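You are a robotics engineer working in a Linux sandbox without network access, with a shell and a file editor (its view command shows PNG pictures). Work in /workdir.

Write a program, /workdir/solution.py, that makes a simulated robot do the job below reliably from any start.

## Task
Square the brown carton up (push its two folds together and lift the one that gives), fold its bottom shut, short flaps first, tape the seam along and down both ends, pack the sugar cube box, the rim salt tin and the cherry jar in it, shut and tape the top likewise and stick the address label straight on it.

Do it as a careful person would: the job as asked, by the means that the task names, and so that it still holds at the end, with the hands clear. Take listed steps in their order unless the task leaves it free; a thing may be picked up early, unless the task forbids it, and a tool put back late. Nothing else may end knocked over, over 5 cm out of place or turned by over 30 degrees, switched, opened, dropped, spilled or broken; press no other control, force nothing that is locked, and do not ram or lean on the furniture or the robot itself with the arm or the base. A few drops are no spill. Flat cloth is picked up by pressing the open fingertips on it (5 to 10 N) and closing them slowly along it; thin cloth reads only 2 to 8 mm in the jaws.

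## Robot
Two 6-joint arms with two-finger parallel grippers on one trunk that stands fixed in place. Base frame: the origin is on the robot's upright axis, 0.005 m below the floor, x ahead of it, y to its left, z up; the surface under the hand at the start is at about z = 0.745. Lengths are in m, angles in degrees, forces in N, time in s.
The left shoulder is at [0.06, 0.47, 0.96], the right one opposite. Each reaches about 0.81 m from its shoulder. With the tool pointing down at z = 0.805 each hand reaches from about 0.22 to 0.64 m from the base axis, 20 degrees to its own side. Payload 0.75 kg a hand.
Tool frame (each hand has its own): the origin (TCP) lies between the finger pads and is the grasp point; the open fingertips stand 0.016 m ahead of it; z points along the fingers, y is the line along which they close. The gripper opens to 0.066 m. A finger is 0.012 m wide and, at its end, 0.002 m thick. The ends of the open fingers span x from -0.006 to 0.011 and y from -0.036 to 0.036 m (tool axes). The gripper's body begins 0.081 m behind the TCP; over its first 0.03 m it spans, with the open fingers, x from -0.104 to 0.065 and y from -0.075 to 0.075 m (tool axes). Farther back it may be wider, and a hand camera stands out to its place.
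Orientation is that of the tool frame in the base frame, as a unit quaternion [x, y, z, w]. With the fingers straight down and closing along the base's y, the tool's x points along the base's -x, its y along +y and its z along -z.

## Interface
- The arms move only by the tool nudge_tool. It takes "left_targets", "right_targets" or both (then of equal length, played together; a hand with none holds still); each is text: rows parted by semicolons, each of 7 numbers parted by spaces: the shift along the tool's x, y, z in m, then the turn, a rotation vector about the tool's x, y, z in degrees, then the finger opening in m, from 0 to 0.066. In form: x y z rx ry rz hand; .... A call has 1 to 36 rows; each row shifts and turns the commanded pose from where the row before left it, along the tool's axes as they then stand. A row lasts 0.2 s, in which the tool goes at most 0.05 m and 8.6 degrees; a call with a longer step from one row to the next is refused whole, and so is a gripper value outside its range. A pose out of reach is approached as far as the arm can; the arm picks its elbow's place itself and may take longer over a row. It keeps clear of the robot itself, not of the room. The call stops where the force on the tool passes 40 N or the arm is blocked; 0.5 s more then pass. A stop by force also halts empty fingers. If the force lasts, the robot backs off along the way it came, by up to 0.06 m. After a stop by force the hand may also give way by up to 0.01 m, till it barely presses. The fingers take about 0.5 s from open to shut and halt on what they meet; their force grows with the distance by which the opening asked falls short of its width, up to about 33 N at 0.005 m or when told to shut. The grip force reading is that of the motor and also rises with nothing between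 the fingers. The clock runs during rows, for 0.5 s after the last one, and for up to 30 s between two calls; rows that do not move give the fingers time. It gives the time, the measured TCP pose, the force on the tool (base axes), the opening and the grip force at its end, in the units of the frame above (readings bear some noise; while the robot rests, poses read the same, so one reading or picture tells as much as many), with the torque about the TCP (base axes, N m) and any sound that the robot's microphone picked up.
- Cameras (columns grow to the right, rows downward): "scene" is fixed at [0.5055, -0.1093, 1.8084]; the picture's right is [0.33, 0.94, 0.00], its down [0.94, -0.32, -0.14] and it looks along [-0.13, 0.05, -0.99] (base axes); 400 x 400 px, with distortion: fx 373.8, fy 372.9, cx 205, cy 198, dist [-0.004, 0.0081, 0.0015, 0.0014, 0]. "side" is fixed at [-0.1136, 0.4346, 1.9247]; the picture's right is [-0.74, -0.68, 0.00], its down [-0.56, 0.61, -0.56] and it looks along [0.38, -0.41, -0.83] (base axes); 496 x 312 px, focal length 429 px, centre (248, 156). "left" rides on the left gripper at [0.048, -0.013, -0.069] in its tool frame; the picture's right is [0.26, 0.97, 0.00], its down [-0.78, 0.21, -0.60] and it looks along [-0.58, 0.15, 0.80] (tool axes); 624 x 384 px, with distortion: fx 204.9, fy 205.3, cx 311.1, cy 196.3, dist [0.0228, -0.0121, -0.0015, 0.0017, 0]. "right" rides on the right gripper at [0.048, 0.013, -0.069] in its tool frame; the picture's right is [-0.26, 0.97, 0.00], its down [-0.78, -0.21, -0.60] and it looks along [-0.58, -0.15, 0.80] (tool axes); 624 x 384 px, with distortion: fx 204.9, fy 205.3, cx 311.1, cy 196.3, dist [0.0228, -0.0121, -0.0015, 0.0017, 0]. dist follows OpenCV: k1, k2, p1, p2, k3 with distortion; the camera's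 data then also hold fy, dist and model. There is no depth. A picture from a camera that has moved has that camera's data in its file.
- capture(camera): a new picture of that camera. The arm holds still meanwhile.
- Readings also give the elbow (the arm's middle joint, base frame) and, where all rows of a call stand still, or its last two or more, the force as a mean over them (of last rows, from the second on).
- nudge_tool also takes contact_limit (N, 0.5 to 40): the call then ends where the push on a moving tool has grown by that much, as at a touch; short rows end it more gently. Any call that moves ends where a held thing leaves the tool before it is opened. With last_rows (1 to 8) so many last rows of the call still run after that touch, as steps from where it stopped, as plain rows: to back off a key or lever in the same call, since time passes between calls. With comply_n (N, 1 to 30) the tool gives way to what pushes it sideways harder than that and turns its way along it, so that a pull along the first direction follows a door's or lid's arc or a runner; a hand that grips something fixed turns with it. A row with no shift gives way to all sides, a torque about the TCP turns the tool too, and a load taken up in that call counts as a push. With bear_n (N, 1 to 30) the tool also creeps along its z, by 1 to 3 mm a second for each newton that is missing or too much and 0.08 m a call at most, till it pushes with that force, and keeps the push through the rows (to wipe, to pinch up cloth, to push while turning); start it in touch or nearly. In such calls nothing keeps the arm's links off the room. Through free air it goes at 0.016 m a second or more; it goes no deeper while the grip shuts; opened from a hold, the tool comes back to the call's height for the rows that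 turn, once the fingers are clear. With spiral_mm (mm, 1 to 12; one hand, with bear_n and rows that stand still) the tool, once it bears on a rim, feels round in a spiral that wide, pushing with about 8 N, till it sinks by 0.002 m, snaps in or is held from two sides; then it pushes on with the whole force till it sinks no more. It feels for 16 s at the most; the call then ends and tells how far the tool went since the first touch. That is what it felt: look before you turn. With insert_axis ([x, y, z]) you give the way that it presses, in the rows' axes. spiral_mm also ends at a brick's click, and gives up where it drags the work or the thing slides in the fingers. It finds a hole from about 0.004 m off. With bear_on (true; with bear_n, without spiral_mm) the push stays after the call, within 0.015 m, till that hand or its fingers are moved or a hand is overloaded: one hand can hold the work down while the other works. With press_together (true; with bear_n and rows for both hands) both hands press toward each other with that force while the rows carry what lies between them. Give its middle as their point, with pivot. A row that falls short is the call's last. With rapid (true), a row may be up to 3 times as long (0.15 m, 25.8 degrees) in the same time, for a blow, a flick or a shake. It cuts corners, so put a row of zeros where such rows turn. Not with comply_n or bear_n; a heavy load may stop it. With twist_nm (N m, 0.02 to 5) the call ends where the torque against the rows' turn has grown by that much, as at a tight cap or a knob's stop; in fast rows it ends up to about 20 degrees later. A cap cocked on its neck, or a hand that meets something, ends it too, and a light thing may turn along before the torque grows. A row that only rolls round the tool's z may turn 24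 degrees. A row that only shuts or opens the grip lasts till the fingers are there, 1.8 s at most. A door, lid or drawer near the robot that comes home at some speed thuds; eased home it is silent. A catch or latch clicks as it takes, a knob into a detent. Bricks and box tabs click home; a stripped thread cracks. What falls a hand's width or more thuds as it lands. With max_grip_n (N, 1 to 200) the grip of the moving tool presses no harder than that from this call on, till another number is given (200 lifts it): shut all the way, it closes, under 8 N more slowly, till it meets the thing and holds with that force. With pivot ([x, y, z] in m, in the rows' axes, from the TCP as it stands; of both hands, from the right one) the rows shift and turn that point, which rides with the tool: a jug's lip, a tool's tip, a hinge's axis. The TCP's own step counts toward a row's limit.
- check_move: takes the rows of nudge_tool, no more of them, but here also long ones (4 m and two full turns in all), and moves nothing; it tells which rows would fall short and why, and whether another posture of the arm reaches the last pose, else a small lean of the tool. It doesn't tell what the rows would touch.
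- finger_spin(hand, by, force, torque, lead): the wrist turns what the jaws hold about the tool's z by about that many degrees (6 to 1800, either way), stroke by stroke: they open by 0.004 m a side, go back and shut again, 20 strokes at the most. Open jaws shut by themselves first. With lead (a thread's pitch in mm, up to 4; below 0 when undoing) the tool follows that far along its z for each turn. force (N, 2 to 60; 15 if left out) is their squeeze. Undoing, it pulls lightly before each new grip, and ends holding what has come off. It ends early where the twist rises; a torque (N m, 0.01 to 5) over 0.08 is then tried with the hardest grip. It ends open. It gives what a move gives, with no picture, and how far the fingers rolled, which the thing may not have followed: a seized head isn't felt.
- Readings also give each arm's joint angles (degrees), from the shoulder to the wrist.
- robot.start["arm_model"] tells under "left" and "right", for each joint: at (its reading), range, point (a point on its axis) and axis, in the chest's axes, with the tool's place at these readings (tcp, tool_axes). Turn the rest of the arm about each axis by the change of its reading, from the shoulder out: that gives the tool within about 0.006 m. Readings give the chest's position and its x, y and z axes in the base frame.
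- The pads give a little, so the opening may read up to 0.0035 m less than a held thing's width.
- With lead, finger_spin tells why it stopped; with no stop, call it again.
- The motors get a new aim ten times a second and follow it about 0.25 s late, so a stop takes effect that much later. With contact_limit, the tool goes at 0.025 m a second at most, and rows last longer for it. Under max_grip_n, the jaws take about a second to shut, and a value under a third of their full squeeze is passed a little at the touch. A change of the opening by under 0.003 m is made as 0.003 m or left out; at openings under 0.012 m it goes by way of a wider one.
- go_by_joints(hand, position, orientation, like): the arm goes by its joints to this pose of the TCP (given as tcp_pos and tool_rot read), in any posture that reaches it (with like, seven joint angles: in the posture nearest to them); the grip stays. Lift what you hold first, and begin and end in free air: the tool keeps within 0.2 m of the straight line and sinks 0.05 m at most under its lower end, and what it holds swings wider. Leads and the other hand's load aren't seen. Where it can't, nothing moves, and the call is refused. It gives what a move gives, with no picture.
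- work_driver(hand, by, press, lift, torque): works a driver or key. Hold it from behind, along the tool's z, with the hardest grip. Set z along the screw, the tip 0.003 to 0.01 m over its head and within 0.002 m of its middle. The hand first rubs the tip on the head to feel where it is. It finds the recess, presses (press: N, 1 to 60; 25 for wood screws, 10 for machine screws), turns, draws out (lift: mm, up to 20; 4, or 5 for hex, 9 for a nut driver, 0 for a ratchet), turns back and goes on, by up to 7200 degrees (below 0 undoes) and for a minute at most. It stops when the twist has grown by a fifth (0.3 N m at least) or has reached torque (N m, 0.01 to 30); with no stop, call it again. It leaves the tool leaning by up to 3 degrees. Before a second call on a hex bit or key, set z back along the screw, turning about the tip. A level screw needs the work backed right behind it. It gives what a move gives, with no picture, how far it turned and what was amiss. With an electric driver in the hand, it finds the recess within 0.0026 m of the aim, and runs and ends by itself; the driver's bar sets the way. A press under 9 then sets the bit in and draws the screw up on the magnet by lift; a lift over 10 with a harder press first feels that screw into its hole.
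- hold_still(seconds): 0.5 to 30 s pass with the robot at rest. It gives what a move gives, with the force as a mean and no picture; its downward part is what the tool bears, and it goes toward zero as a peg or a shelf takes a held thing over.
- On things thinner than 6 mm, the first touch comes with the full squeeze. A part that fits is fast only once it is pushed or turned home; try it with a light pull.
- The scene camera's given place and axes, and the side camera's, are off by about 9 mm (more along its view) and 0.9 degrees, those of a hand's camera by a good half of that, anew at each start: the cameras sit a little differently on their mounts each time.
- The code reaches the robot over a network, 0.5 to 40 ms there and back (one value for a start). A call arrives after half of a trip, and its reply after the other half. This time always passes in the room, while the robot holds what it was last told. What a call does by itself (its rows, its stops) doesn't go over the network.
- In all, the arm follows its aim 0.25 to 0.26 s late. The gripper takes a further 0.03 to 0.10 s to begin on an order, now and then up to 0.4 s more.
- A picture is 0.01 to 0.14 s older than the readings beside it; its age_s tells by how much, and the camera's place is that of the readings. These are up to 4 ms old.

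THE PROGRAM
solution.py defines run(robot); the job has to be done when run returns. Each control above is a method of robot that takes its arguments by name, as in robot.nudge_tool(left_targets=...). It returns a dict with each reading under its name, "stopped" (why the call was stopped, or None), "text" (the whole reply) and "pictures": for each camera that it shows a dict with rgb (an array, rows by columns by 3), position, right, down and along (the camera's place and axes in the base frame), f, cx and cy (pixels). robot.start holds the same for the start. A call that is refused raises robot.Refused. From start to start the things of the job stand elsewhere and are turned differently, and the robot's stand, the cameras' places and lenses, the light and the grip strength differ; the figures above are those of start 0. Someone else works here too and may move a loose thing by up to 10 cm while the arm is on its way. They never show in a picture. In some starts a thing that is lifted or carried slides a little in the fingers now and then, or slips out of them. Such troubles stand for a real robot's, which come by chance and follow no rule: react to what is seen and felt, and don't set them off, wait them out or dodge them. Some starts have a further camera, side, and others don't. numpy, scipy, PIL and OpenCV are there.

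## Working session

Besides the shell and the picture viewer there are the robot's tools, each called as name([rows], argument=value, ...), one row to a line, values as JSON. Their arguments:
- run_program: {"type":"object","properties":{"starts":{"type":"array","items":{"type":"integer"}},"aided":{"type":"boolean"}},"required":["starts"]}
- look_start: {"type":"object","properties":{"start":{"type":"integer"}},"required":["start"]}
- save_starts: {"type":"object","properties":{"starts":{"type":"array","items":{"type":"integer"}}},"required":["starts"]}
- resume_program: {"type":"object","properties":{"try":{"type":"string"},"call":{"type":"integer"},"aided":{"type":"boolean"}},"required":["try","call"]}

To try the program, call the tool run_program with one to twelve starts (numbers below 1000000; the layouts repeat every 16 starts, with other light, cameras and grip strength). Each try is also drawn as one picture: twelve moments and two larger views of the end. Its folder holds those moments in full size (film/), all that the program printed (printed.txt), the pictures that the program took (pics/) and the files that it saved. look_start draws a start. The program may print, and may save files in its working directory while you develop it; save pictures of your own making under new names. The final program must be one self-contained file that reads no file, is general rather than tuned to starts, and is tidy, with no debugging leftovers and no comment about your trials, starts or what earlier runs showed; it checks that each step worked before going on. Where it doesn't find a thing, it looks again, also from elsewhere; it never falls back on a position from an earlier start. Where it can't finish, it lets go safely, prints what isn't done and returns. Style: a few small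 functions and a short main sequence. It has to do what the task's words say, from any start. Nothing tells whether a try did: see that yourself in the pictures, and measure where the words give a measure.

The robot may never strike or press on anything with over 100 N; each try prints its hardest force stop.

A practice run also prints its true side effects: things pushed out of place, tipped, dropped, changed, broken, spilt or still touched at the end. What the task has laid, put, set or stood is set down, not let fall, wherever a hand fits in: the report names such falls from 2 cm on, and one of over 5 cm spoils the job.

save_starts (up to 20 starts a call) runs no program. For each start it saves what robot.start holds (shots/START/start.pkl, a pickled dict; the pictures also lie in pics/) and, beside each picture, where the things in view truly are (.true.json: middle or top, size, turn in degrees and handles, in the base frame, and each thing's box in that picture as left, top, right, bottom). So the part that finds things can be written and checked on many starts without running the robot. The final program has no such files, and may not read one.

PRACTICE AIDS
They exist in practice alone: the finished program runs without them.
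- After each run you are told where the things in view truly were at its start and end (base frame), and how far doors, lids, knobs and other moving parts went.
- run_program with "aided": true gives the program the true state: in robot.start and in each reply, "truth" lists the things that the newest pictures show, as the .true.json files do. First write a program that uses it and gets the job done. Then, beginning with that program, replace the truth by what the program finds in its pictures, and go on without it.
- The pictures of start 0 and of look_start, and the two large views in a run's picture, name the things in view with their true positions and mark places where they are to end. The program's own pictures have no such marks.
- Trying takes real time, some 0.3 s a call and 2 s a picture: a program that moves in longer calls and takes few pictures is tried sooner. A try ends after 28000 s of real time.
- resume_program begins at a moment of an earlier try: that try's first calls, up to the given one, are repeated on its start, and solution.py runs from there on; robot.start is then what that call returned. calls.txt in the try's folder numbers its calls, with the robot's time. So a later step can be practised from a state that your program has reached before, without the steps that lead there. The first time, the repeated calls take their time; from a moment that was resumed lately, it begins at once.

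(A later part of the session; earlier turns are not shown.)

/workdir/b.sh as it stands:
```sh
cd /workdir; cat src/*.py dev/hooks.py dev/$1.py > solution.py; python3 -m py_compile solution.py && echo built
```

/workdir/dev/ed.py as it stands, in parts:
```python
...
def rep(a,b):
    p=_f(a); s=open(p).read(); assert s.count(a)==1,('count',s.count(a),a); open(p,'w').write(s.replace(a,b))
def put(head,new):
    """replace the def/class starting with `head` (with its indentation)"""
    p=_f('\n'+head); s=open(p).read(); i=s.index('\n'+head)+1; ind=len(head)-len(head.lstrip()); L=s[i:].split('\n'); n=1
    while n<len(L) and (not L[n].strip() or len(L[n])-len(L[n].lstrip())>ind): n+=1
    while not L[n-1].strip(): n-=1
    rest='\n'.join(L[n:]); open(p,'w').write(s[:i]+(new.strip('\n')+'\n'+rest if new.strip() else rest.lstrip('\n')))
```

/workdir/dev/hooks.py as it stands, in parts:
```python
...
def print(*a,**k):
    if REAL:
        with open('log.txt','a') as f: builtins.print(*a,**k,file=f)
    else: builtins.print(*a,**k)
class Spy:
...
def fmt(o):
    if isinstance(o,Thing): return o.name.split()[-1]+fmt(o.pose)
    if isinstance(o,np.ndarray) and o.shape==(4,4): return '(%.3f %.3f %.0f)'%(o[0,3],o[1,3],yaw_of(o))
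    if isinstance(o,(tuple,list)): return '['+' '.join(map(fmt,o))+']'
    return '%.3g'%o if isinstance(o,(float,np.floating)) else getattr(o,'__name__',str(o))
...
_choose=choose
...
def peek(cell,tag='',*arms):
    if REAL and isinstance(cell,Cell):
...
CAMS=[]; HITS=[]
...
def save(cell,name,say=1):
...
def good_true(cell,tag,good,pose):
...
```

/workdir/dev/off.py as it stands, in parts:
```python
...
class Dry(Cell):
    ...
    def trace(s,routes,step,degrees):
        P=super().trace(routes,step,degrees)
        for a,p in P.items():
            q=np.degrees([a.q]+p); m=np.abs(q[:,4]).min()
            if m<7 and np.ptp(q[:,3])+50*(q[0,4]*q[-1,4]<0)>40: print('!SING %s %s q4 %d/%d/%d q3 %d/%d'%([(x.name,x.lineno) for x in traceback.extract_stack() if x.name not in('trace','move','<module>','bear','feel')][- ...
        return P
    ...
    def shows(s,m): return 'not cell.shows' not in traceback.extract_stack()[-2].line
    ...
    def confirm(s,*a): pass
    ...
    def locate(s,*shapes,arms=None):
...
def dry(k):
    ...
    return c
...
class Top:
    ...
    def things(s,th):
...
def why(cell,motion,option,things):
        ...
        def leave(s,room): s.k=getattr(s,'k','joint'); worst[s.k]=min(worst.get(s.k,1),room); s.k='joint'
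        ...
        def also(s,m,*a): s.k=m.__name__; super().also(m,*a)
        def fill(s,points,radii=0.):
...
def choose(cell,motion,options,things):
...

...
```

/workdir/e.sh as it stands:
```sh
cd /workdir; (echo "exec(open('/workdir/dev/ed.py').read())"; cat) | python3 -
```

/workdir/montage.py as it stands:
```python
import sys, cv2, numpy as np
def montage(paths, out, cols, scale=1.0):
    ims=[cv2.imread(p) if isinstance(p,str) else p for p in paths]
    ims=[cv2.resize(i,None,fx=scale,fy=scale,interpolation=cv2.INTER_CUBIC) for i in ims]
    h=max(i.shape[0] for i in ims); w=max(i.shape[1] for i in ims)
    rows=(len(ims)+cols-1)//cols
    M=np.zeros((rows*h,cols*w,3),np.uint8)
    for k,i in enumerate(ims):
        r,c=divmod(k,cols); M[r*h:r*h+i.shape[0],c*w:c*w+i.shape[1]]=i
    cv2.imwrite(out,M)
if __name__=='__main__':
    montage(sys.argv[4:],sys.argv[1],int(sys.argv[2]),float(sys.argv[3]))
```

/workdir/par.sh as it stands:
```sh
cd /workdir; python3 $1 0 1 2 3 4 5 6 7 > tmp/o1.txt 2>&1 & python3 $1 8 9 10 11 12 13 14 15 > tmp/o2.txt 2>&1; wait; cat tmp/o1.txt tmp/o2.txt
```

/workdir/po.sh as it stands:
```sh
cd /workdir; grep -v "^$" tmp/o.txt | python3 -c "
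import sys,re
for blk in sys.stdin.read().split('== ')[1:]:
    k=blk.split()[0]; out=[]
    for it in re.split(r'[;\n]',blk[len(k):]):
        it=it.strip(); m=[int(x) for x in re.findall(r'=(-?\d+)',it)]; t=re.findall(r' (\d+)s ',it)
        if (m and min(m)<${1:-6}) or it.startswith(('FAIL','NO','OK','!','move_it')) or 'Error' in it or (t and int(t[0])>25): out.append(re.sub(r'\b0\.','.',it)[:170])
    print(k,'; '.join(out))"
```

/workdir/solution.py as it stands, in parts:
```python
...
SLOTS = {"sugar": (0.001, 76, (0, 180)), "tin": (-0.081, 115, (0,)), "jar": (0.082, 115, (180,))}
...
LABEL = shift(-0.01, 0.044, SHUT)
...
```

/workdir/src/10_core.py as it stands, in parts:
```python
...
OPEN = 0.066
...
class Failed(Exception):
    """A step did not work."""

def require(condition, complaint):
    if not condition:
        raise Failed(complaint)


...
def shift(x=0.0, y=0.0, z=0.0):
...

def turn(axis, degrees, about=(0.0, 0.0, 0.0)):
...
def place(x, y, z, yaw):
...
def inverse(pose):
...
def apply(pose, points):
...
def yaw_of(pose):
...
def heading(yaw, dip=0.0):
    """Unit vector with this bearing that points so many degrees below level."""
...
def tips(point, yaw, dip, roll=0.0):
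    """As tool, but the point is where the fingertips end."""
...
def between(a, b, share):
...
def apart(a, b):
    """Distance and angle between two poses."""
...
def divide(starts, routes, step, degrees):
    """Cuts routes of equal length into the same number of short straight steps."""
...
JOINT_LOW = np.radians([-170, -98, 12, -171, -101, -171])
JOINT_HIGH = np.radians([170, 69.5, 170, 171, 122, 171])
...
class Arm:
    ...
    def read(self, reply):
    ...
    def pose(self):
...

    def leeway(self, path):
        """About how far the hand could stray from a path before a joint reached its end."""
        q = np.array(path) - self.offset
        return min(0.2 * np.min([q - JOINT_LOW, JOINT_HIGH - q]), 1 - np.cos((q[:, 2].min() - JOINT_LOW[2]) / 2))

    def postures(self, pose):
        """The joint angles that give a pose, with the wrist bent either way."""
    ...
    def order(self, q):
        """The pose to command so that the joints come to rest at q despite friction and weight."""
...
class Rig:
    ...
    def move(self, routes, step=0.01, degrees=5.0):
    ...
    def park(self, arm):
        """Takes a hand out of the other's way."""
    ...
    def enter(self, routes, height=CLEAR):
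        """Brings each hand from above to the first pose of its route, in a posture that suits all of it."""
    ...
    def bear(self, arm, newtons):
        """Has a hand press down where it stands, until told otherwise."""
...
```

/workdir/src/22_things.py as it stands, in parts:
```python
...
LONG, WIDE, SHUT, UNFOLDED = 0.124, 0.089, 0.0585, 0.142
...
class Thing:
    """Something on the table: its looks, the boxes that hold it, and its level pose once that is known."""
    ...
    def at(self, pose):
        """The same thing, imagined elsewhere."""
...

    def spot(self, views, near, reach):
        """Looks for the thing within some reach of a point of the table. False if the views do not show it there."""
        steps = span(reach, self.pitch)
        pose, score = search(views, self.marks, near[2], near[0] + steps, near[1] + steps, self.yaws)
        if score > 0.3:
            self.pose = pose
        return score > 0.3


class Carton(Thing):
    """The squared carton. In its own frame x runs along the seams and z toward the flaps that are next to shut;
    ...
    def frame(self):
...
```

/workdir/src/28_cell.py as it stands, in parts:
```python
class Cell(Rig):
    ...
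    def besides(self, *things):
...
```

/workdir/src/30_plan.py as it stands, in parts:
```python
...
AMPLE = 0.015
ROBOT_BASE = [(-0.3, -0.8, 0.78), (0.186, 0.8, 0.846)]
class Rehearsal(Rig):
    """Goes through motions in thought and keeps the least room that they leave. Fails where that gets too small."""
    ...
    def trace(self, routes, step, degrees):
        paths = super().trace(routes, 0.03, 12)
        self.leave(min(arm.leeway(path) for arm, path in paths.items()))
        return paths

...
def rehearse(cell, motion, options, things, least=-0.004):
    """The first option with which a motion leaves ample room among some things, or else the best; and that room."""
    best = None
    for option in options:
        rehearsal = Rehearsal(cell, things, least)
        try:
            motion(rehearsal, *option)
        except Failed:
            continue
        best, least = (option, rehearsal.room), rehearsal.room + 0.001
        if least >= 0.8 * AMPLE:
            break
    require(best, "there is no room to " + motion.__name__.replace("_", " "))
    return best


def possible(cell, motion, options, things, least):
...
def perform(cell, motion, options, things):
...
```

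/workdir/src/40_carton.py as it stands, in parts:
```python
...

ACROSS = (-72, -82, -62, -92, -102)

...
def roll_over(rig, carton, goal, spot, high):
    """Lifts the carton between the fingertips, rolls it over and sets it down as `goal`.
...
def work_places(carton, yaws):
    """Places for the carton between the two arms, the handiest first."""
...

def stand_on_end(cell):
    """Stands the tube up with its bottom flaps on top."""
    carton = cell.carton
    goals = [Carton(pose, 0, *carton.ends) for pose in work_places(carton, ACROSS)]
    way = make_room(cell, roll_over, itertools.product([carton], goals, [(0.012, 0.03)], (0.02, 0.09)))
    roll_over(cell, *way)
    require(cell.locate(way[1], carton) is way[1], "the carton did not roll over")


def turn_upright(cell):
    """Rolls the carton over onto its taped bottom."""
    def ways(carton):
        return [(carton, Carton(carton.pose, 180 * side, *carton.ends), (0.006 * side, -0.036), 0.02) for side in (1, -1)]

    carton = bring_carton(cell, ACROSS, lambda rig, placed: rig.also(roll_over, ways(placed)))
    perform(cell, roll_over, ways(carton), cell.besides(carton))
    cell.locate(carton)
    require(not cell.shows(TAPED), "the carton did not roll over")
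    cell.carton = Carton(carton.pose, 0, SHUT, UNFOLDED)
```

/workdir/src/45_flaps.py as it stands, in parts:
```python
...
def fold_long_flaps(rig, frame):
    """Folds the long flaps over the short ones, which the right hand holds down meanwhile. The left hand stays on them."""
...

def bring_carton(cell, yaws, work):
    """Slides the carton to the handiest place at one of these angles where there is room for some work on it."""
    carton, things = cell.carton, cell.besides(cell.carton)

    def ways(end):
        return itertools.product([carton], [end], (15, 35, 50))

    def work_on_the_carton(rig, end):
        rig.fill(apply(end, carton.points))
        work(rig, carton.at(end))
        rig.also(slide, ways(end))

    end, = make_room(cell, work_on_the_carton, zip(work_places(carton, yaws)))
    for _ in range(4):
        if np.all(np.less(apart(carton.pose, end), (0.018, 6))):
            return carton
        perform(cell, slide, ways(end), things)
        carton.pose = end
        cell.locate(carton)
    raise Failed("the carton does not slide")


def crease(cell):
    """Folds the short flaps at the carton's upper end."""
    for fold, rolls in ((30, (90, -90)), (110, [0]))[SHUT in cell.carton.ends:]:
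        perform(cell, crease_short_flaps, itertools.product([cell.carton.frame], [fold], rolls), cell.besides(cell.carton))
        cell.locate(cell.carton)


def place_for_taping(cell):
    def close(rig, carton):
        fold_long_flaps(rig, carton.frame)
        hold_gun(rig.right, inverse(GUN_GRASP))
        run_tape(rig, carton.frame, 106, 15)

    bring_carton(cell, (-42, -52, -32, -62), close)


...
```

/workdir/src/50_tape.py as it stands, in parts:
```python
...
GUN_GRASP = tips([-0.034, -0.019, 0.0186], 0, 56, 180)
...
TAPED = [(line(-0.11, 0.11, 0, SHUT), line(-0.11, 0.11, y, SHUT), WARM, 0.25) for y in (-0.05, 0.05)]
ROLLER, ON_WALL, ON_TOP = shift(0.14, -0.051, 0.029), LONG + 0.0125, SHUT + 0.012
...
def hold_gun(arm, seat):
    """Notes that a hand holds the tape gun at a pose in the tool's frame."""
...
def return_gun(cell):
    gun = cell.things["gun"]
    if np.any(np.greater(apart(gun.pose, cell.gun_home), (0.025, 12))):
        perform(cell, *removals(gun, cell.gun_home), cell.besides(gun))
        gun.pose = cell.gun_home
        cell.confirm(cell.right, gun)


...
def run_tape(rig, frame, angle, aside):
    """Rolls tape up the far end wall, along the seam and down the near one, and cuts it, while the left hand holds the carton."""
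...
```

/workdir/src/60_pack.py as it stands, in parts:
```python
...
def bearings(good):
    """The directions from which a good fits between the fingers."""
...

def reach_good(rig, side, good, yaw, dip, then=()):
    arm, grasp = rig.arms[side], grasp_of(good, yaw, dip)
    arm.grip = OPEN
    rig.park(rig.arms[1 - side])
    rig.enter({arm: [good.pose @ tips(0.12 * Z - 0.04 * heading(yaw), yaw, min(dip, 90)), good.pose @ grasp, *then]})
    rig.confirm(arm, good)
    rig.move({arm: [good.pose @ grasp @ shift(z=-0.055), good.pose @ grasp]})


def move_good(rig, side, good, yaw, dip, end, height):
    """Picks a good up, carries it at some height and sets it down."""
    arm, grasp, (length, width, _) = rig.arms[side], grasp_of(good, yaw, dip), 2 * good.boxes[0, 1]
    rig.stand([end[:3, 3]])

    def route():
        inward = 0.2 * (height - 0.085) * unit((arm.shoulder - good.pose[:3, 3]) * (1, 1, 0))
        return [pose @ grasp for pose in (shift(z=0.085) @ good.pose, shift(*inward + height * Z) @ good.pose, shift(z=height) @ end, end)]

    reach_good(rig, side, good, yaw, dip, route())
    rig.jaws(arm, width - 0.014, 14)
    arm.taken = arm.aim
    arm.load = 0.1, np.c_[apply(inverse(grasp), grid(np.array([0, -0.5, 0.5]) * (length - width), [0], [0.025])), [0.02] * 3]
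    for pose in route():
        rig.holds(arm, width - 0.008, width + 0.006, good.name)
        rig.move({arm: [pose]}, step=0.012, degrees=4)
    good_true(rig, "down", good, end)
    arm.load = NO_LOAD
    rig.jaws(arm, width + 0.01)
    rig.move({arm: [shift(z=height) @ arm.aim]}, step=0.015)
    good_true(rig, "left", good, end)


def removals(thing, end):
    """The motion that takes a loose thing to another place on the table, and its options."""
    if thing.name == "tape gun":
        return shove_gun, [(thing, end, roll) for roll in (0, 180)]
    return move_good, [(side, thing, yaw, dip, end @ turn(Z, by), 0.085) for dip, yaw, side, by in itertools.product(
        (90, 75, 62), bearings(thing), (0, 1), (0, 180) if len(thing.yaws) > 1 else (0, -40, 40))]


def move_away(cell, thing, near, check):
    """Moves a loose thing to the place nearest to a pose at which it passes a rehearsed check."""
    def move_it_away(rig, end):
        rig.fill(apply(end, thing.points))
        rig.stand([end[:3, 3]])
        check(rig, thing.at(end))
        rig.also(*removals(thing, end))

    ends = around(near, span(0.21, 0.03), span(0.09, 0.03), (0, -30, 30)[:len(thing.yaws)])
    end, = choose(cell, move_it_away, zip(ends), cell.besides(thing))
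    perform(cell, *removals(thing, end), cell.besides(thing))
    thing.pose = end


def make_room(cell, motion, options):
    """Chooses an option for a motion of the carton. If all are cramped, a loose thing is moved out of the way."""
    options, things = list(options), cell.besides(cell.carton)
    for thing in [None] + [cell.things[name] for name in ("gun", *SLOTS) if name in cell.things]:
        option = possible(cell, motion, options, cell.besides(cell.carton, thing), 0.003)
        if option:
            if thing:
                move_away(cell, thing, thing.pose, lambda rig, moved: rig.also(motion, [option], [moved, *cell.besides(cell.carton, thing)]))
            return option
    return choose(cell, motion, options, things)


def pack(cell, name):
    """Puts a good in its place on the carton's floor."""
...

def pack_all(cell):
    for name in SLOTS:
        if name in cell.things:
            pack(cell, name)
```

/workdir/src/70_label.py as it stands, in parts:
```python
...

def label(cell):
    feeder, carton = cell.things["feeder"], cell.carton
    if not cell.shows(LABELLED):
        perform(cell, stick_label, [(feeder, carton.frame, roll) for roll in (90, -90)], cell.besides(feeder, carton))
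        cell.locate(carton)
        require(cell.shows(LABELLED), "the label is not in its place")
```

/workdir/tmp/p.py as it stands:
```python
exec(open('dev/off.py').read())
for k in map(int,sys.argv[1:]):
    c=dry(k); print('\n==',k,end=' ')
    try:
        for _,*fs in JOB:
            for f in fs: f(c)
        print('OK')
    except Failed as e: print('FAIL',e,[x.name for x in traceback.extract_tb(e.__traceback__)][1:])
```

```bash
cd /workdir && cat dev/ed.py && sh e.sh <<'E'
put("    def leeway(", '''    def leeway(self, path):
        """About how far the hand could stray from a path before a joint reached its end or the wrist came straight."""
        q = np.array(path) - self.offset
        bend = np.min(q[:, 4] * np.sign(q[0, 4])) - 0.06
        return min(0.2 * np.min([q - JOINT_LOW, JOINT_HIGH - q]), 0.2 * bend, 1 - np.cos((q[:, 2].min() - JOINT_LOW[2]) / 2))
''')
rep("self.leave(min(arm.leeway(path) for arm, path in paths.items()))","self.leave(min(arm.leeway([arm.q, *path]) for arm, path in paths.items()))")
put("def bring_carton(", '''def bring_carton(cell, yaws, work):
    """Slides the carton to the handiest place at one of these angles with room for some work on it, unless it has that."""
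    carton = cell.carton

    def ways(end):
        return itertools.product([carton], [end], (15, 35, 50))

    def work_on_the_carton(rig, end):
        rig.fill(apply(end, carton.points))
        work(rig, carton.at(end))
        rig.also(slide, ways(end))

    for least in (0.005, 0.002, -0.001, -0.004, None):
        require(least, "the carton does not slide")
        if min(yaws) - 6 < yaw_of(carton.pose) < max(yaws) + 6 and possible(cell, work, [(carton,)], cell.besides(carton), least):
            return carton
        end, = make_room(cell, work_on_the_carton, zip(work_places(carton, yaws)))
        perform(cell, slide, ways(end), cell.besides(carton))
        carton.pose = end
        cell.locate(carton)
''')
put("def crease(", '''def creasings(carton):
    """The options for each pass over the short flaps. An untaped carton gets a gentle one first."""
    passes = ((30, (90, -90)), (110, [0]))[SHUT in carton.ends:]
    return [[(carton.frame, fold, roll) for roll in rolls] for fold, rolls in passes]


def room_to_crease(rig, carton):
    for options in creasings(carton):
        rig.also(crease_short_flaps, options)


def crease(cell):
    """Folds the short flaps at the carton's upper end."""
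    for i in range(len(creasings(cell.carton))):
        carton = bring_carton(cell, ACROSS, room_to_crease)
        perform(cell, crease_short_flaps, creasings(carton)[i], cell.besides(carton))
        cell.locate(carton)
''')
put("def stand_on_end(", '''def stand_on_end(cell):
    """Stands the tube up with its bottom flaps on top."""
    def stand_it_up(rig, carton, goal, *way):
        room_to_crease(rig, goal)
        roll_over(rig, carton, goal, *way)

    carton = cell.carton
    goals = [Carton(pose, 0, *carton.ends) for pose in work_places(carton, ACROSS)]
    way = make_room(cell, stand_it_up, itertools.product([carton], goals, [(0.012, 0.03)], (0.02, 0.09)))
    roll_over(cell, *way)
    require(cell.locate(way[1], carton) is way[1], "the carton did not roll over")
''')
put("def turn_upright(", '''def turn_upright(cell):
    """Rolls the carton over onto its taped bottom."""
    def ways(carton):
        return [(carton, Carton(carton.pose, 180 * side, *carton.ends), (0.006 * side, -0.036), 0.02) for side in (1, -1)]

    def turn_it_over(rig, carton):
        room_to_crease(rig, Carton(carton.pose, 0, SHUT, UNFOLDED))
        rig.also(roll_over, ways(carton))

    carton = bring_carton(cell, ACROSS, turn_it_over)
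    perform(cell, roll_over, ways(carton), cell.besides(carton))
    cell.locate(carton)
    require(not cell.shows(TAPED), "the carton did not roll over")
    cell.carton = Carton(carton.pose, 0, SHUT, UNFOLDED)
''')
put("def reach_good(", '''def reach_good(rig, side, good, yaw, dip, route, opening=OPEN):
    """Looks at a good from close by, and goes on to the first pose of a route."""
    arm = rig.arms[side]
    arm.grip = OPEN
    rig.park(rig.arms[1 - side])
    rig.enter({arm: [good.pose @ tips(0.12 * Z - 0.04 * heading(yaw), yaw, min(dip, 90)), *route]})
    rig.confirm(arm, good)
    arm.grip = opening
    rig.move({arm: [route[0] @ shift(z=-0.055), route[0]]})


def drag_good(rig, side, good, yaw, dip, end):
    """Slides a good over the table under the fingertips."""
    arm, (reach, _, height) = rig.arms[side], good.boxes[0, 1]
    poses = [between(good.pose, end, share) for share in np.linspace(0, 1, 5)]
    rig.fill(np.vstack([apply(pose, good.points) for pose in poses[1:]]))
    route = [pose @ tips(height * Z, yaw, dip) for pose in poses]
    reach_good(rig, side, good, yaw, dip, route, 2 * reach - 0.03)
    rig.bear(arm, 6)
    rig.move({arm: route}, step=0.007, degrees=3)
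    rig.bear(arm, 0)
    good_true(rig, "dragged", good, end)
    rig.move({arm: [shift(z=0.07) @ arm.aim]}, step=0.015)
''')
rep("reach_good(rig, side, good, yaw, dip, route())","reach_good(rig, side, good, yaw, dip, [good.pose @ grasp, *route()])")
put("def removals(", '''def remove(rig, motion, *option):
    motion(rig, *option)


def removals(thing, end):
    """The motions, each with its option, that might take a loose thing to another place on the table."""
    if thing.name == "tape gun":
        return [(shove_gun, thing, end, roll) for roll in (0, 180)]
    ways = list(itertools.product((90, 75, 62), bearings(thing), (0, 1)))
    if len(thing.yaws) == 1:
        return [(move_good, side, thing, yaw, dip, end @ turn(Z, by), 0.085) for dip, yaw, side in ways for by in (0, -40, 40)]
    end = end @ turn(Z, 180 * (end[:3, 0] @ thing.pose[:3, 0] < 0))
    return [(move_good, side, thing, yaw, dip, end @ turn(Z, by), 0.085) for dip, yaw, side in ways for by in (0, 180)] + [
        (drag_good, side, thing, yaw + 90, dip, end) for dip, yaw, side in ways]
''')
rep("        rig.also(*removals(thing, end))","        rig.also(remove, removals(thing, end))")
rep("    perform(cell, *removals(thing, end), cell.besides(thing))","    perform(cell, remove, removals(thing, end), cell.besides(thing))")
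rep("perform(cell, *removals(gun, cell.gun_home), cell.besides(gun))","perform(cell, remove, removals(gun, cell.gun_home), cell.besides(gun))")
put("def make_room(", '''def make_room(cell, motion, options):
    """Chooses an option for a motion of the carton. If all are cramped, loose things are moved out of the way."""
    options, loose = list(options), [cell.things[name] for name in ("gun", *SLOTS) if name in cell.things]
    option = possible(cell, motion, options, cell.besides(cell.carton), 0.003)
    if not option:
        option = choose(cell, motion, options, cell.besides(cell.carton, *loose))
        least = min(0.005, rehearse(cell, motion, [option], [])[1] - 0.002)
        for thing in loose:
            if not possible(cell, motion, [option], [thing], least):
                move_away(cell, thing, thing.pose, lambda rig, moved: rehearse(cell, motion, [option], [moved.grown()], least))
    return option
''')
rep('''    def spot(self, views, near, reach):''','''    def grown(self):
        return Thing(self.name, None, self.boxes + [[-0.008], [0.008]], None).at(self.pose)

    def spot(self, views, near, reach):''')
put("def pack_all(", '''def pack_all(cell):
    """Packs the goods in turn; one that cannot be got at waits for the others."""
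    for name in [*SLOTS] * 2:
        if name in cell.things:
            with contextlib.suppress(Cramped):
                pack(cell, name)
    require(SLOTS.keys().isdisjoint(cell.things), "there is no room to take a good")
''')
rep('''def require(condition, complaint):''','''class Cramped(Failed):
    """A motion was not begun, for lack of room."""


def require(condition, complaint):''')
rep('''    require(best, "there is no room to " + motion.__name__.replace("_", " "))
''','''    if not best:
        raise Cramped("there is no room to " + motion.__name__.replace("_", " "))
''')
put("def label(", '''def label(cell):
    def ways(carton):
        return [(feeder, carton.frame, roll) for roll in (90, -90)]

    def room_to_label(rig, carton):
        rig.also(stick_label, ways(carton), [thing for thing in rig.things if thing is not feeder])

    feeder = cell.things["feeder"]
    if not cell.shows(LABELLED):
        carton = bring_carton(cell, ASLANT, room_to_label)
        perform(cell, stick_label, ways(carton), cell.besides(feeder, carton))
        cell.locate(carton)
        require(cell.shows(LABELLED), "the label is not in its place")
''')
rep("bring_carton(cell, (-42, -52, -32, -62), close)","bring_carton(cell, ASLANT, close)")
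rep("ACROSS = (-72, -82, -62, -92, -102)","ACROSS, ASLANT = (-72, -82, -62, -92, -102), (-42, -52, -32, -62)")
E
sed -i "s/or it.startswith(('FAIL','NO','OK','!','move_it'))/or it.startswith(('FAIL','NO','OK','!')) or 'drag' in it/" po.sh
time sh par.sh tmp/p.py > tmp/o.txt; sh po.sh
```

```text
import glob
def _f(key):
    h=[p for p in sorted(glob.glob('/workdir/src/*.py'))+['/workdir/dev/hooks.py','/workdir/dev/off.py'] if key in open(p).read()]
    assert h,('missing',key); return h[0]
def rep(a,b):
    p=_f(a); s=open(p).read(); assert s.count(a)==1,('count',s.count(a),a); open(p,'w').write(s.replace(a,b))
def put(head,new):
    """replace the def/class starting with `head` (with its indentation)"""
    p=_f('\n'+head); s=open(p).read(); i=s.index('\n'+head)+1; ind=len(head)-len(head.lstrip()); L=s[i:].split('\n'); n=1
    while n<len(L) and (not L[n].strip() or len(L[n])-len(L[n].lstrip())>ind): n+=1
    while not L[n-1].strip(): n-=1
    rest='\n'.join(L[n:]); open(p,'w').write(s[:i]+(new.strip('\n')+'\n'+rest if new.strip() else rest.lstrip('\n')))
Still running in the background as job /tmp/bash_jobs.1000/36a70a035b9e (pid 13001).
```

```bash
cd /workdir && sed -i 's/\[:170\]/[:130]/' po.sh && sh po.sh 4
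```

```text
0 ?stand_it_up 42s [(.387 -.261 -85) (.360 -.105 -92) [.012 .03] .02] box/box=6 gun/r35=8 base/box=9; NO move_it_away [(.300 .030 90)] remove=-46 move_good=-14 table=9; NO move_it_away [(.300 .030 0)] remove=-44 move_good=-11 table=9; NO move_it_away [(.300 .030 90)] remove=-46 move_good=-14 table=9; NO move_it_away [(.300 .030 0)] remove=-44 move_good=-11 table=9; FAIL there is no room to take a good ['pack_all', 'require']
1 ?stand_it_up 42s [(.342 -.232 -87) (.400 -.180 -72) [.012 .03] .02] base/box=7; remove 0s [drag_good 0 box(.223 .058 -87) 270 75 (.300 .060 -90)]; work_on_the_carton 12s [(.480 -.155 -52)] feeder/r13=2 feeder/r28=3 base/r15=7; ?close 0s [(.480 -.155 -52)] feeder/r13=2 feeder/r28=3 base/r15=7; work_on_the_carton 5s [(.380 -.180 -42)] stick_label=0 slide=4; ?work_on_the_carton 0s [(.380 -.180 -42)] stick_label=0 slide=4; work_on_the_carton 5s [(.380 -.180 -42)] stick_label=0 slide=4; ?work_on_the_carton 0s [(.380 -.180 -42)] stick_label=0 slide=4; ?room_to_label 0s [(.380 -.180 -42)] stick_label=0; stick_label 0s [feeder(.431 .098 3) (.380 -.180 -42) 90] base/r35=0; OK
2 ?take_gun 0s [gun(.537 -.555 -7)] joint=3; !SING ('take_gun', 60) r q4 21/4/6 q3 12/137; !SING ('take_gun', 65) r q4 6/4/12 q3 137/21; !SING ('put_back', 28) r q4 12/4/6 q3 21/137; !SING ('put_back', 31) r q4 6/4/13 q3 137/18; ?take_gun 0s [gun(.537 -.555 -7)] joint=3; !SING ('take_gun', 60) r q4 21/4/6 q3 12/137; !SING ('take_gun', 65) r q4 6/4/12 q3 137/21; !SING ('put_back', 28) r q4 12/4/6 q3 21/137; !SING ('put_back', 31) r q4 6/4/13 q3 137/18; NO work_on_the_carton [(.380 -.180 -42)] stick_label=-135; FAIL there is no room to work on the carton ['label', 'bring_carton', 'make_room', 'choose', 'choose', 'rehearse']
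3 ?stand_it_up 42s no; move_it_away 2s [(.300 .120 60)] move_good=2 table=5 remove=10; remove 0s [drag_good 0 box(.329 .062 62) 270 62 (.300 .120 60)] base/r15=10; move_good 0s [1 box(.300 .120 60) 0 76 (.360 -.131 -72) .23] joint=2; OK
4 move_it_away 2s [(.240 .120 120)] move_good=0 table=5 tin/box=6 remove=6 base/box=10; remove 0s [drag_good 0 box(.337 .190 132) 90 75 (.240 .120 120)] tin/box=6 base/box=10; move_good 0s [1 box(.240 .120 120) 0 76 (.380 -.156 98) .23] base/r14=0 base/r15=0 joint=8; OK
5 remove 0s [drag_good 0 box(.289 -.013 -69) 270 62 (.300 .060 -90)]; OK
6 ?stand_it_up 41s no; stand_it_up 38s [(.358 -.176 -95) (.360 -.180 -92) [.012 .03] .02] base/box=9; OK
7 !SING ('take_gun', 60) r q4 23/6/10 q3 -19/-141; !SING ('take_gun', 65) r q4 10/6/11 q3 -141/-35; !SING ('put_back', 28) r q4 11/6/10 q3 -35/-141; !SING ('put_back', 31) r q4 10/6/13 q3 -141/-30; !SING ('take_gun', 60) r q4 23/6/10 q3 -19/-141; !SING ('take_gun', 65) r q4 10/6/11 q3 -141/-35; !SING ('put_back', 28) r q4 11/6/10 q3 -35/-141; !SING ('put_back', 31) r q4 10/6/13 q3 -141/-30; OK
8 remove 0s [drag_good 0 box(.275 .048 111) 90 90 (.270 .090 120)]; move_it_away 22s [(.210 .120 0)] move_good=0 table=0 remove=0 base/box=9; remove 1s [move_good 0 tin(.368 .016 179) 120 62 (.210 .120 40) .085] table=0 base/r20=3 base/r2=7 carton/r30=8 base/r9=10; move_good 0s [1 tin(.210 .120 0) 150 53 (.389 -.075 -52) .23] joint=0 walls/r28=1 base/r20=3 base/r2=7 base/r9=7; OK
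9 ?stand_it_up 40s [(.384 -.231 -85) (.400 -.180 -72) [.012 .03] .02] gun/r35=7; work_on_the_carton 9s [(.400 -.180 -52)] base/r15=1 base/r35=10; ?work_on_the_carton 0s [(.400 -.180 -52)] base/r15=1 base/r35=10; work_on_the_carton 9s [(.400 -.180 -52)] base/r15=1 base/r35=10; ?work_on_the_carton 0s [(.400 -.180 -52)] base/r15=1 base/r35=10; ?close 0s [(.400 -.180 -52)] base/r15=1 base/r35=10; run_tape 0s [(.400 -.180 -52) 118 0] base/r15=1; OK
10 ?stand_it_up 44s [(.401 -.283 -75) (.380 -.180 -82) [.012 .03] .02] gun/r35=7; move_it_away 6s [(.300 -.030 90)] remove=-1; remove 0s [move_good 0 box(.253 .182 -98) 0 62 (.300 -.030 -90) .085] base/r15=-1; NO work_on_the_carton [(.380 -.180 -42)] base/r15=-33 base/r35=2 slide=2 base/r13=6; FAIL there is no room to work on the carton ['place_for_taping', 'bring_carton', 'make_room', 'choose', 'choose', 'rehearse']
11 ?stand_it_up 40s [(.362 -.201 -85) (.400 -.180 -72) [.012 .03] .02] gun/r35=7; NO work_on_the_carton [(.380 -.180 -42)] stick_label=-171 slide=9; FAIL there is no room to work on the carton ['label', 'bring_carton', 'make_room', 'choose', 'choose', 'rehearse']
12 ?stand_it_up 40s [(.367 -.286 -85) (.380 -.180 -72) [.012 .03] .02] base/box=3 feeder/box=5 gun/r35=7; OK
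13 ?stand_it_up 41s [(.382 -.201 -85) (.400 -.180 -72) [.012 .03] .02] gun/r35=7; remove 0s [drag_good 0 box(.305 .096 -94) 90 90 (.270 .120 -90)]; move_it_away 9s [(.360 .060 0)] move_good=2; move_good 0s [1 tin(.360 .060 0) 0 53 (.389 -.050 98) .23] walls/r15=2; OK
14 ?stand_it_up 43s no; remove 0s [drag_good 0 box(.240 .155 -91) 270 90 (.300 .090 -90)]; OK
15 ?stand_it_up 42s [(.421 -.183 -75) (.380 -.180 -82) [.012 .03] .02] gun/r35=8 gun/r15=8; OK
```

```bash
cd /workdir && sh e.sh <<'E'
rep('''            orders = {arm: arm.order(path[min(i, len(path) - 1)]) for arm, path in paths.items()}
            count = 1 + int(max(max(np.divide(apart(arm.sent, orders[arm]), (0.049, 8.5))) for arm in paths))
''','''            goals = {arm: path[min(i, len(path) - 1)] for arm, path in paths.items()}
            swing = max(np.abs(q - arm.q).max() for arm, q in goals.items()) / np.radians(10)
            orders = {arm: arm.order(q) for arm, q in goals.items()}
            count = 1 + int(max(swing, *(max(np.divide(apart(arm.sent, orders[arm]), (0.049, 8.5))) for arm in paths)))
''')
put("def rehearse(", '''def rehearse(cell, motion, options, things, least=-0.004):
    """The best of the first options for a motion among some things, and the room it leaves. The less room, the more are tried."""
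    best = None
    for i, option in enumerate(options):
        rehearsal = Rehearsal(cell, things, least)
        with contextlib.suppress(Failed):
            motion(rehearsal, *option)
            best, least = (option, rehearsal.room), rehearsal.room + 0.001
        if best and least >= 0.8 * AMPLE * 0.99 ** i:
            break
    if not best:
        raise Cramped("there is no room to " + motion.__name__.replace("_", " "))
    return best
''')
rep('''    for least in (0.005, 0.002, -0.001, -0.004, None):
        require(least, "the carton does not slide")
        if min(yaws)''','''    for least in (0.005, 0.001, -0.002, -0.004, -0.004):
        if min(yaws)''')
rep('''        end, = make_room(cell, work_on_the_carton, zip(work_places(carton, yaws)))
        perform(cell, slide, ways(end), cell.besides(carton))
        carton.pose = end
        cell.locate(carton)
''','''        end, = make_room(cell, work_on_the_carton, zip(work_places(carton, yaws)))
        if np.any(np.greater(apart(carton.pose, end), (0.004, 2))):
            perform(cell, slide, ways(end), cell.besides(carton))
            carton.pose = end
            cell.locate(carton)
    raise Failed("the carton does not slide")
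''')
rep("def choose(cell, motion, options, things):\n    return rehearse(cell, motion, options, things)[0]","def choose(cell, motion, options, things, least=-0.004):\n    return rehearse(cell, motion, options, things, least)[0]")
rep("def choose(cell,motion,options,things):\n    t=time.time(); o=_choose(cell,motion,options,things)","def choose(cell,motion,options,things,*a):\n    t=time.time(); o=_choose(cell,motion,options,things,*a)")
rep("def choose(cell,motion,options,things):\n    t=time.time(); options,o2=itertools.tee(options)\n    try: o=_choose(cell,motion,options,things)","def choose(cell,motion,options,things,*a):\n    t=time.time(); options,o2=itertools.tee(options)\n    try: o=_choose(cell,motion,options,things,*a)")
rep("def move_away(cell, thing, near, check):","def move_away(cell, thing, near, check, least=-0.004):")
rep("choose(cell, move_it_away, zip(ends), cell.besides(thing))","choose(cell, move_it_away, zip(ends), cell.besides(thing), least)")
rep("def pack(cell, name):","def pack(cell, name, least):")
rep("if not possible(cell, move_good, ways(good), things, 0.005):","if not possible(cell, move_good, ways(good), things, least):")
rep("rig.also(move_good, ways(moved), things))","rig.also(move_good, ways(moved), things), least)")
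rep('''[(1, good, yaw, dip, carton.pose @ place(x, 0, 0.009, facing - yaw), 0.23) for facing, dip in leanings for yaw in bearings(good)]''',
'''[(side, good, yaw, dip, carton.pose @ place(x, 0, 0.009, facing - yaw), 0.23)
                for (facing, dip), side, yaw in itertools.product(leanings, (1, 0), bearings(good))]''')
put("def pack_all(", '''def pack_all(cell):
    """Packs the goods in turn. One that cannot be got at waits for the others, and then for the carton to be slid aside."""
    def stand_aside(rig, carton):
        require(carton.pose[1, 3] < -0.235, "the carton is near the goods")

    for i, least in enumerate((0.004, 0.004, 0.004, 0.001, -0.004)):
        for name in [name for name in SLOTS if name in cell.things]:
            if i == 2:
                bring_carton(cell, ACROSS, stand_aside)
            with contextlib.suppress(Cramped):
                pack(cell, name, least)
    require(SLOTS.keys().isdisjoint(cell.things), "there is no room to take a good")
''')
E
cat >> dev/off.py <<'E'
def upto(k,n,quiet=True):
    import io
    c=dry(k); fs=[f for _,*g in JOB for f in g]
    with contextlib.redirect_stdout(io.StringIO()):
        for f in fs[:n]: f(c)
    return c
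E
cat > tmp/q.py <<'E'
exec(open('dev/off.py').read())
for k in (2,11,1):
    c=dry(k); [c.things.pop(n) for n in SLOTS]; f=c.things['feeder']; c.carton=Carton(place(.4,-.18,f.pose[2,3],-42),0,SHUT,SHUT); c.locate(c.carton)
    for roll in (90,-90): print(k,roll,why(c,stick_label,(f,c.carton.frame,roll),c.besides(f,c.carton)))
    for roll in (90,-90):
        for P in (f.pose @ tips([-0.06, 0, 0.19], 0, 55, roll), f.pose@tips([-0.04, 0, 0.073], 0, 20, roll), c.carton.frame@LABEL@tips([-.039,0,.012],0,20,roll)): print('   ',[np.degrees(q).round() for q in c.left.postures(P)])
c=dry(10); [c.things.pop(n) for n in SLOTS]; c.carton=Carton(place(.4,-.18,c.carton.pose[2,3],-72),0,SHUT,UNFOLDED); c.locate(c.carton)
def close(rig, carton):
    rig.fill(apply(carton.pose,carton.points)); fold_long_flaps(rig, carton.frame); hold_gun(rig.right, inverse(GUN_GRASP)); run_tape(rig, carton.frame, 106, 15)
R=[]
for p in work_places(c.carton,ASLANT):
    r=Rehearsal(c,c.besides(c.carton),-.02)
    try: close(r,c.carton.at(p)); R.append((r.room,p))
    except Failed: pass
for room,p in sorted(R,key=lambda x:-x[0])[:8]: print(fmt(p),why(c,close,(c.carton.at(p),),c.besides(c.carton)))
E
time python3 tmp/q.py
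```

```text
2 90 joint=-135
2 -90 joint=-135
    [array([-37.,  34.,  70.,  -3.,  42.,  94.])]
    [array([-37.,  47.,  94.,   6., -31.,  86.])]
    [array([-68.,  44.,  84., 122.,  29., -45.]), array([-68.,  44.,  84., -58., -29., 135.])]
    [array([-37.,  34.,  70.,  -3.,  42., -86.])]
    [array([-37.,  47.,  94.,   6., -31., -94.])]
    [array([-68.,  44.,  84., 122.,  29., 135.]), array([-68.,  44.,  84., -58., -29., -45.])]
11 90 joint=-171
11 -90 joint=-171
    [array([-37.,  21.,  91.,   9.,  34.,  75.]), array([ -37.,   21.,   91., -171.,  -34., -105.])]
    [array([-38.,  40., 111., 166.,  42., -83.]), array([-38.,  40., 111., -14., -42.,  97.])]
    [array([-68.,  45.,  84., 122.,  30., -46.]), array([-68.,  45.,  84., -58., -30., 134.])]
    [array([ -37.,   21.,   91.,    9.,   34., -105.]), array([ -37.,   21.,   91., -171.,  -34.,   75.])]
    [array([-38.,  40., 111., 166.,  42.,  97.]), array([-38.,  40., 111., -14., -42., -83.])]
    [array([-68.,  45.,  84., 122.,  30., 134.]), array([-68.,  45.,  84., -58., -30., -46.])]
1 90 base/r35=0
1 -90 base/r35=0
    [array([-64.,  19.,  96.,  39.,  57.,   4.])]
    [array([-72.,  43., 105.,  92.,  65., -56.]), array([-72.,  43., 105., -88., -65., 124.])]
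    [array([-68.,  45.,  84., 123.,  30., -47.]), array([-68.,  45.,  84., -57., -30., 133.])]
    [array([ -64.,   19.,   96., -141.,  -57.,    4.])]
    [array([-72.,  43., 105.,  92.,  65., 124.]), array([-72.,  43., 105., -88., -65., -56.])]
    [array([-68.,  45.,  84., 123.,  30., 133.]), array([-68.,  45.,  84., -57., -30., -47.])]
(0.420 -0.155 -62) base/r15=-4 joint=8
(0.420 -0.180 -62) base/r15=-4
(0.440 -0.155 -62) feeder/r28=-4 feeder/r13=3 joint=6 base/r15=8
(0.400 -0.180 -52) base/r15=-4 base/r35=4
(0.400 -0.155 -52) base/r15=-4 base/r35=4
(0.420 -0.180 -52) base/r15=-4 base/r35=5
(0.420 -0.205 -52) base/r15=-4 base/r35=5
(0.400 -0.180 -62) base/r15=-4
real	0m23.678s
user	0m22.769s
sys	0m0.136s
```

```bash
cd /workdir && sh e.sh <<'E'
rep('''    onto = [(0.16, 0.12, 100)''','''    low = max(0.015, ROBOT_BASE[1][2] - 0.031 - frame[2, 3])
    onto = [(0.16, 0.12, 100)''')
rep("(-ON_WALL, 0.04, 22, 4.5), (-ON_WALL, 0.015, 22, 4.5)]","(-ON_WALL, 0.04, 22, 4.5), (-ON_WALL, low, 22, 4.5)]")
rep("cut = [(-0.142, 0.015, 40)","cut = [(-0.142, low, 40)")
rep('''    rig.enter({left: [feeder.pose @ tips([-0.06, 0, 0.19], 0, 55, roll), feeder.pose @ pinch, *lay]})
    rig.confirm(left, feeder)
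    left.grip = 0.024
    rig.move({left: [feeder.pose @ shift(z=0.03) @ pinch @ shift(z=-0.05), feeder.pose @ pinch @ shift(z=-0.04), feeder.pose @ pinch]}, step=0.008)
''','''    rig.enter({left: [feeder.pose @ tips([-0.06, 0, 0.19], 0, 55, roll)]})
    rig.confirm(left, feeder)
    left.grip = 0.024
    approach = [feeder.pose @ shift(z=z) @ pinch @ shift(z=-back) for z, back in ((0.03, 0.05), (0, 0.04), (0, 0))]
    rig.enter({left: approach + lay}, feeder.pose[2, 3] + 0.24)
    rig.move({left: approach}, step=0.008)
''')
E
cat > tmp/p.py <<'E'
exec(open('dev/off.py').read())
for k in map(int,sys.argv[1:]):
    c=dry(k); print('\n==',k,end=' '); t0=time.time()
    try:
        for _,*fs in JOB:
            for f in fs: f(c)
        print('OK %d'%(time.time()-t0))
    except Failed as e: print('FAIL',e,[x.name for x in traceback.extract_tb(e.__traceback__)][1:])
E
sed -i 's/if m<7 and np.ptp/if m<3.5 and np.ptp/' dev/off.py
time sh par.sh tmp/p.py > tmp/o.txt; sh po.sh 4
```

```text
0 NO move_it_away [(.300 .030 90)] remove=-47 move_good=-15 table=9; NO move_it_away [(.300 .030 0)] remove=-41 move_good=-12 table=9; NO move_it_away [(.300 .030 90)] remove=-47 move_good=-15 table=9; NO move_it_away [(.300 .030 0)] remove=-41 move_good=-12 table=9; OK 72
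1 remove 0s [drag_good 0 box(.223 .058 -87) 270 75 (.300 .090 -90)]; ?work_on_the_carton 3s [(.400 -.180 -52)] base/r15=3 base/r35=6; ?close 0s [(.400 -.180 -52)] base/r15=3 base/r35=6; run_tape 0s [(.400 -.180 -52) 118 0] base/r15=3; work_on_the_carton 4s [(.380 -.180 -42)] stick_label=0 slide=4; ?work_on_the_carton 0s [(.380 -.180 -42)] stick_label=0 slide=4; work_on_the_carton 3s [(.380 -.180 -42)] stick_label=0 slide=4; ?work_on_the_carton 0s [(.380 -.180 -42)] stick_label=0 slide=4; ?room_to_label 0s [(.380 -.180 -42)] stick_label=0; stick_label 0s [feeder(.431 .098 3) (.380 -.180 -42) 90] base/r35=0; OK 56
2 ?take_gun 0s [gun(.537 -.555 -7)] joint=3; ?take_gun 0s [gun(.537 -.555 -7)] joint=3; OK 16
3 NO move_it_away [(.300 .030 90)] move_good=-24 carton/box=-3 remove=4; NO move_it_away [(.300 .030 0)] remove=-23 move_good=-15 box/box=-11; NO move_it_away [(.300 .030 0)] remove=-23 box/box=-13 move_good=-12; NO move_it_away [(.300 .030 90)] move_good=-24 carton/box=-3 remove=4; NO move_it_away [(.300 .030 0)] remove=-23 move_good=-15 box/box=-11; NO move_it_away [(.300 .030 0)] remove=-23 box/box=-13 move_good=-12; OK 52
4 NO move_it_away [(.300 .030 90)] move_good=-14 tin/box=-11 remove=-11; OK 31
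5 ?work_on_the_carton 3s [(.400 -.180 -52)] base/r35=3 base/r15=3; ?close 0s [(.400 -.180 -52)] base/r35=3 base/r15=3; run_tape 0s [(.400 -.180 -52) 118 0] base/r15=3; OK 16
6 ?stand_it_up 45s no; OK 71
7 OK 18
8 remove 0s [drag_good 0 box(.275 .048 111) 90 90 (.270 .090 90)]; NO move_it_away [(.300 .030 0)] move_good=-14 remove=0; ?work_on_the_carton 3s [(.400 -.180 -52)] base/r15=3 base/r35=7; ?close 0s [(.400 -.180 -52)] base/r15=3 base/r35=7; run_tape 0s [(.400 -.180 -52) 118 0] base/r15=3; OK 48
9 ?work_on_the_carton 4s [(.400 -.180 -52)] base/r15=3 base/r35=10; ?close 0s [(.400 -.180 -52)] base/r15=3 base/r35=10; run_tape 0s [(.400 -.180 -52) 118 0] base/r15=3; OK 19
10 NO move_it_away [(.300 .030 90)] tin/box=-11 remove=-11 move_good=0; remove 0s [drag_good 0 box(.253 .182 -98) 90 90 (.300 .060 -90)] base/r15=9; ?work_on_the_carton 2s [(.400 -.180 -52)] base/r15=3 base/r35=4; ?close 0s [(.400 -.180 -52)] base/r15=3 base/r35=4; run_tape 0s [(.400 -.180 -52) 118 0] base/r15=3; work_on_the_carton 6s [(.380 -.180 -42)] stick_label=0 slide=2; ?work_on_the_carton 0s [(.380 -.180 -42)] stick_label=0 slide=2; slide 0s [(.400 -.180 -52) (.380 -.180 -42) 50] base/r15=2; work_on_the_carton 6s [(.380 -.180 -42)] stick_label=0 slide=2; ?work_on_the_carton 0s [(.380 -.180 -42)] stick_label=0 slide=2; ?room_to_label 0s [(.380 -.180 -42)] stick_label=0; stick_label 0s [feeder(.433 .078 5) (.380 -.180 -42) 90] base/r35=0; OK 71
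11 ?work_on_the_carton 3s [(.400 -.180 -52)] base/r15=3; ?close 0s [(.400 -.180 -52)] base/r15=3; run_tape 0s [(.400 -.180 -52) 118 0] base/r15=3; OK 22
12 ?stand_it_up 6s [(.390 -.316 -85) (.380 -.180 -72) [.012 .03] .02] base/box=3 feeder/box=5 gun/r35=7; OK 25
13 ?work_on_the_carton 4s [(.400 -.180 -52)] base/r15=3 base/r35=6; ?close 0s [(.400 -.180 -52)] base/r15=3 base/r35=6; run_tape 0s [(.400 -.180 -52) 118 0] base/r15=3; OK 31
14 ?stand_it_up 47s no; move_it_away 5s [(.344 -.578 -21)] base/box=3 remove=10; remove 0s [drag_good 0 box(.240 .155 -91) 90 90 (.300 .090 -90)] base/r15=9; ?work_on_the_carton 4s [(.400 -.180 -52)] base/r15=3 base/r35=7; ?close 0s [(.400 -.180 -52)] base/r15=3 base/r35=7; run_tape 0s [(.400 -.180 -52) 118 0] base/r15=3; OK 77
15 ?open_the_carton 3s [(.400 -.105 5) .09] jar/r15=3 gun/r14=4 slide_flat=8; ?open_flat 0s [(.400 -.105 5) 0 .09] jar/r15=3 gun/r14=4; ?stand_it_up 47s no; ?work_on_the_carton 2s [(.420 -.180 -52)] base/r15=3 base/r35=3; ?close 0s [(.420 -.180 -52)] base/r15=3 base/r35=3; run_tape 0s [(.420 -.180 -52) 106 0] base/r15=3; OK 77
real	6m15.461s
user	11m39.558s
sys	0m0.384s
```

```bash
cd /workdir && cat > dev/rr.py <<'E'
def _logged(f):
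    def g(cell):
        try: f(cell)
        except Failed as e:
            print('\nFAILED',e,[x.name for x in traceback.extract_tb(e.__traceback__)][1:]); peek(cell); save(cell,'fail%d'%cell.robot.n); raise
        save(cell,'%s%d'%(f.__name__,cell.robot.n))
    return g
_names={f.__name__ for _,*fs in JOB for f in fs}|{'survey'}
for _n in _names: globals()[_n]=_logged(globals()[_n])
JOB=[(w,*[globals()[f.__name__] for f in fs]) for w,*fs in JOB]
_run=run
def run(robot):
    spy=Spy(robot); SPY[:]=[spy]; CAMS[:]=list(robot.start['pictures']); _run(spy)
E
sh b.sh rr
```

```text
built
```

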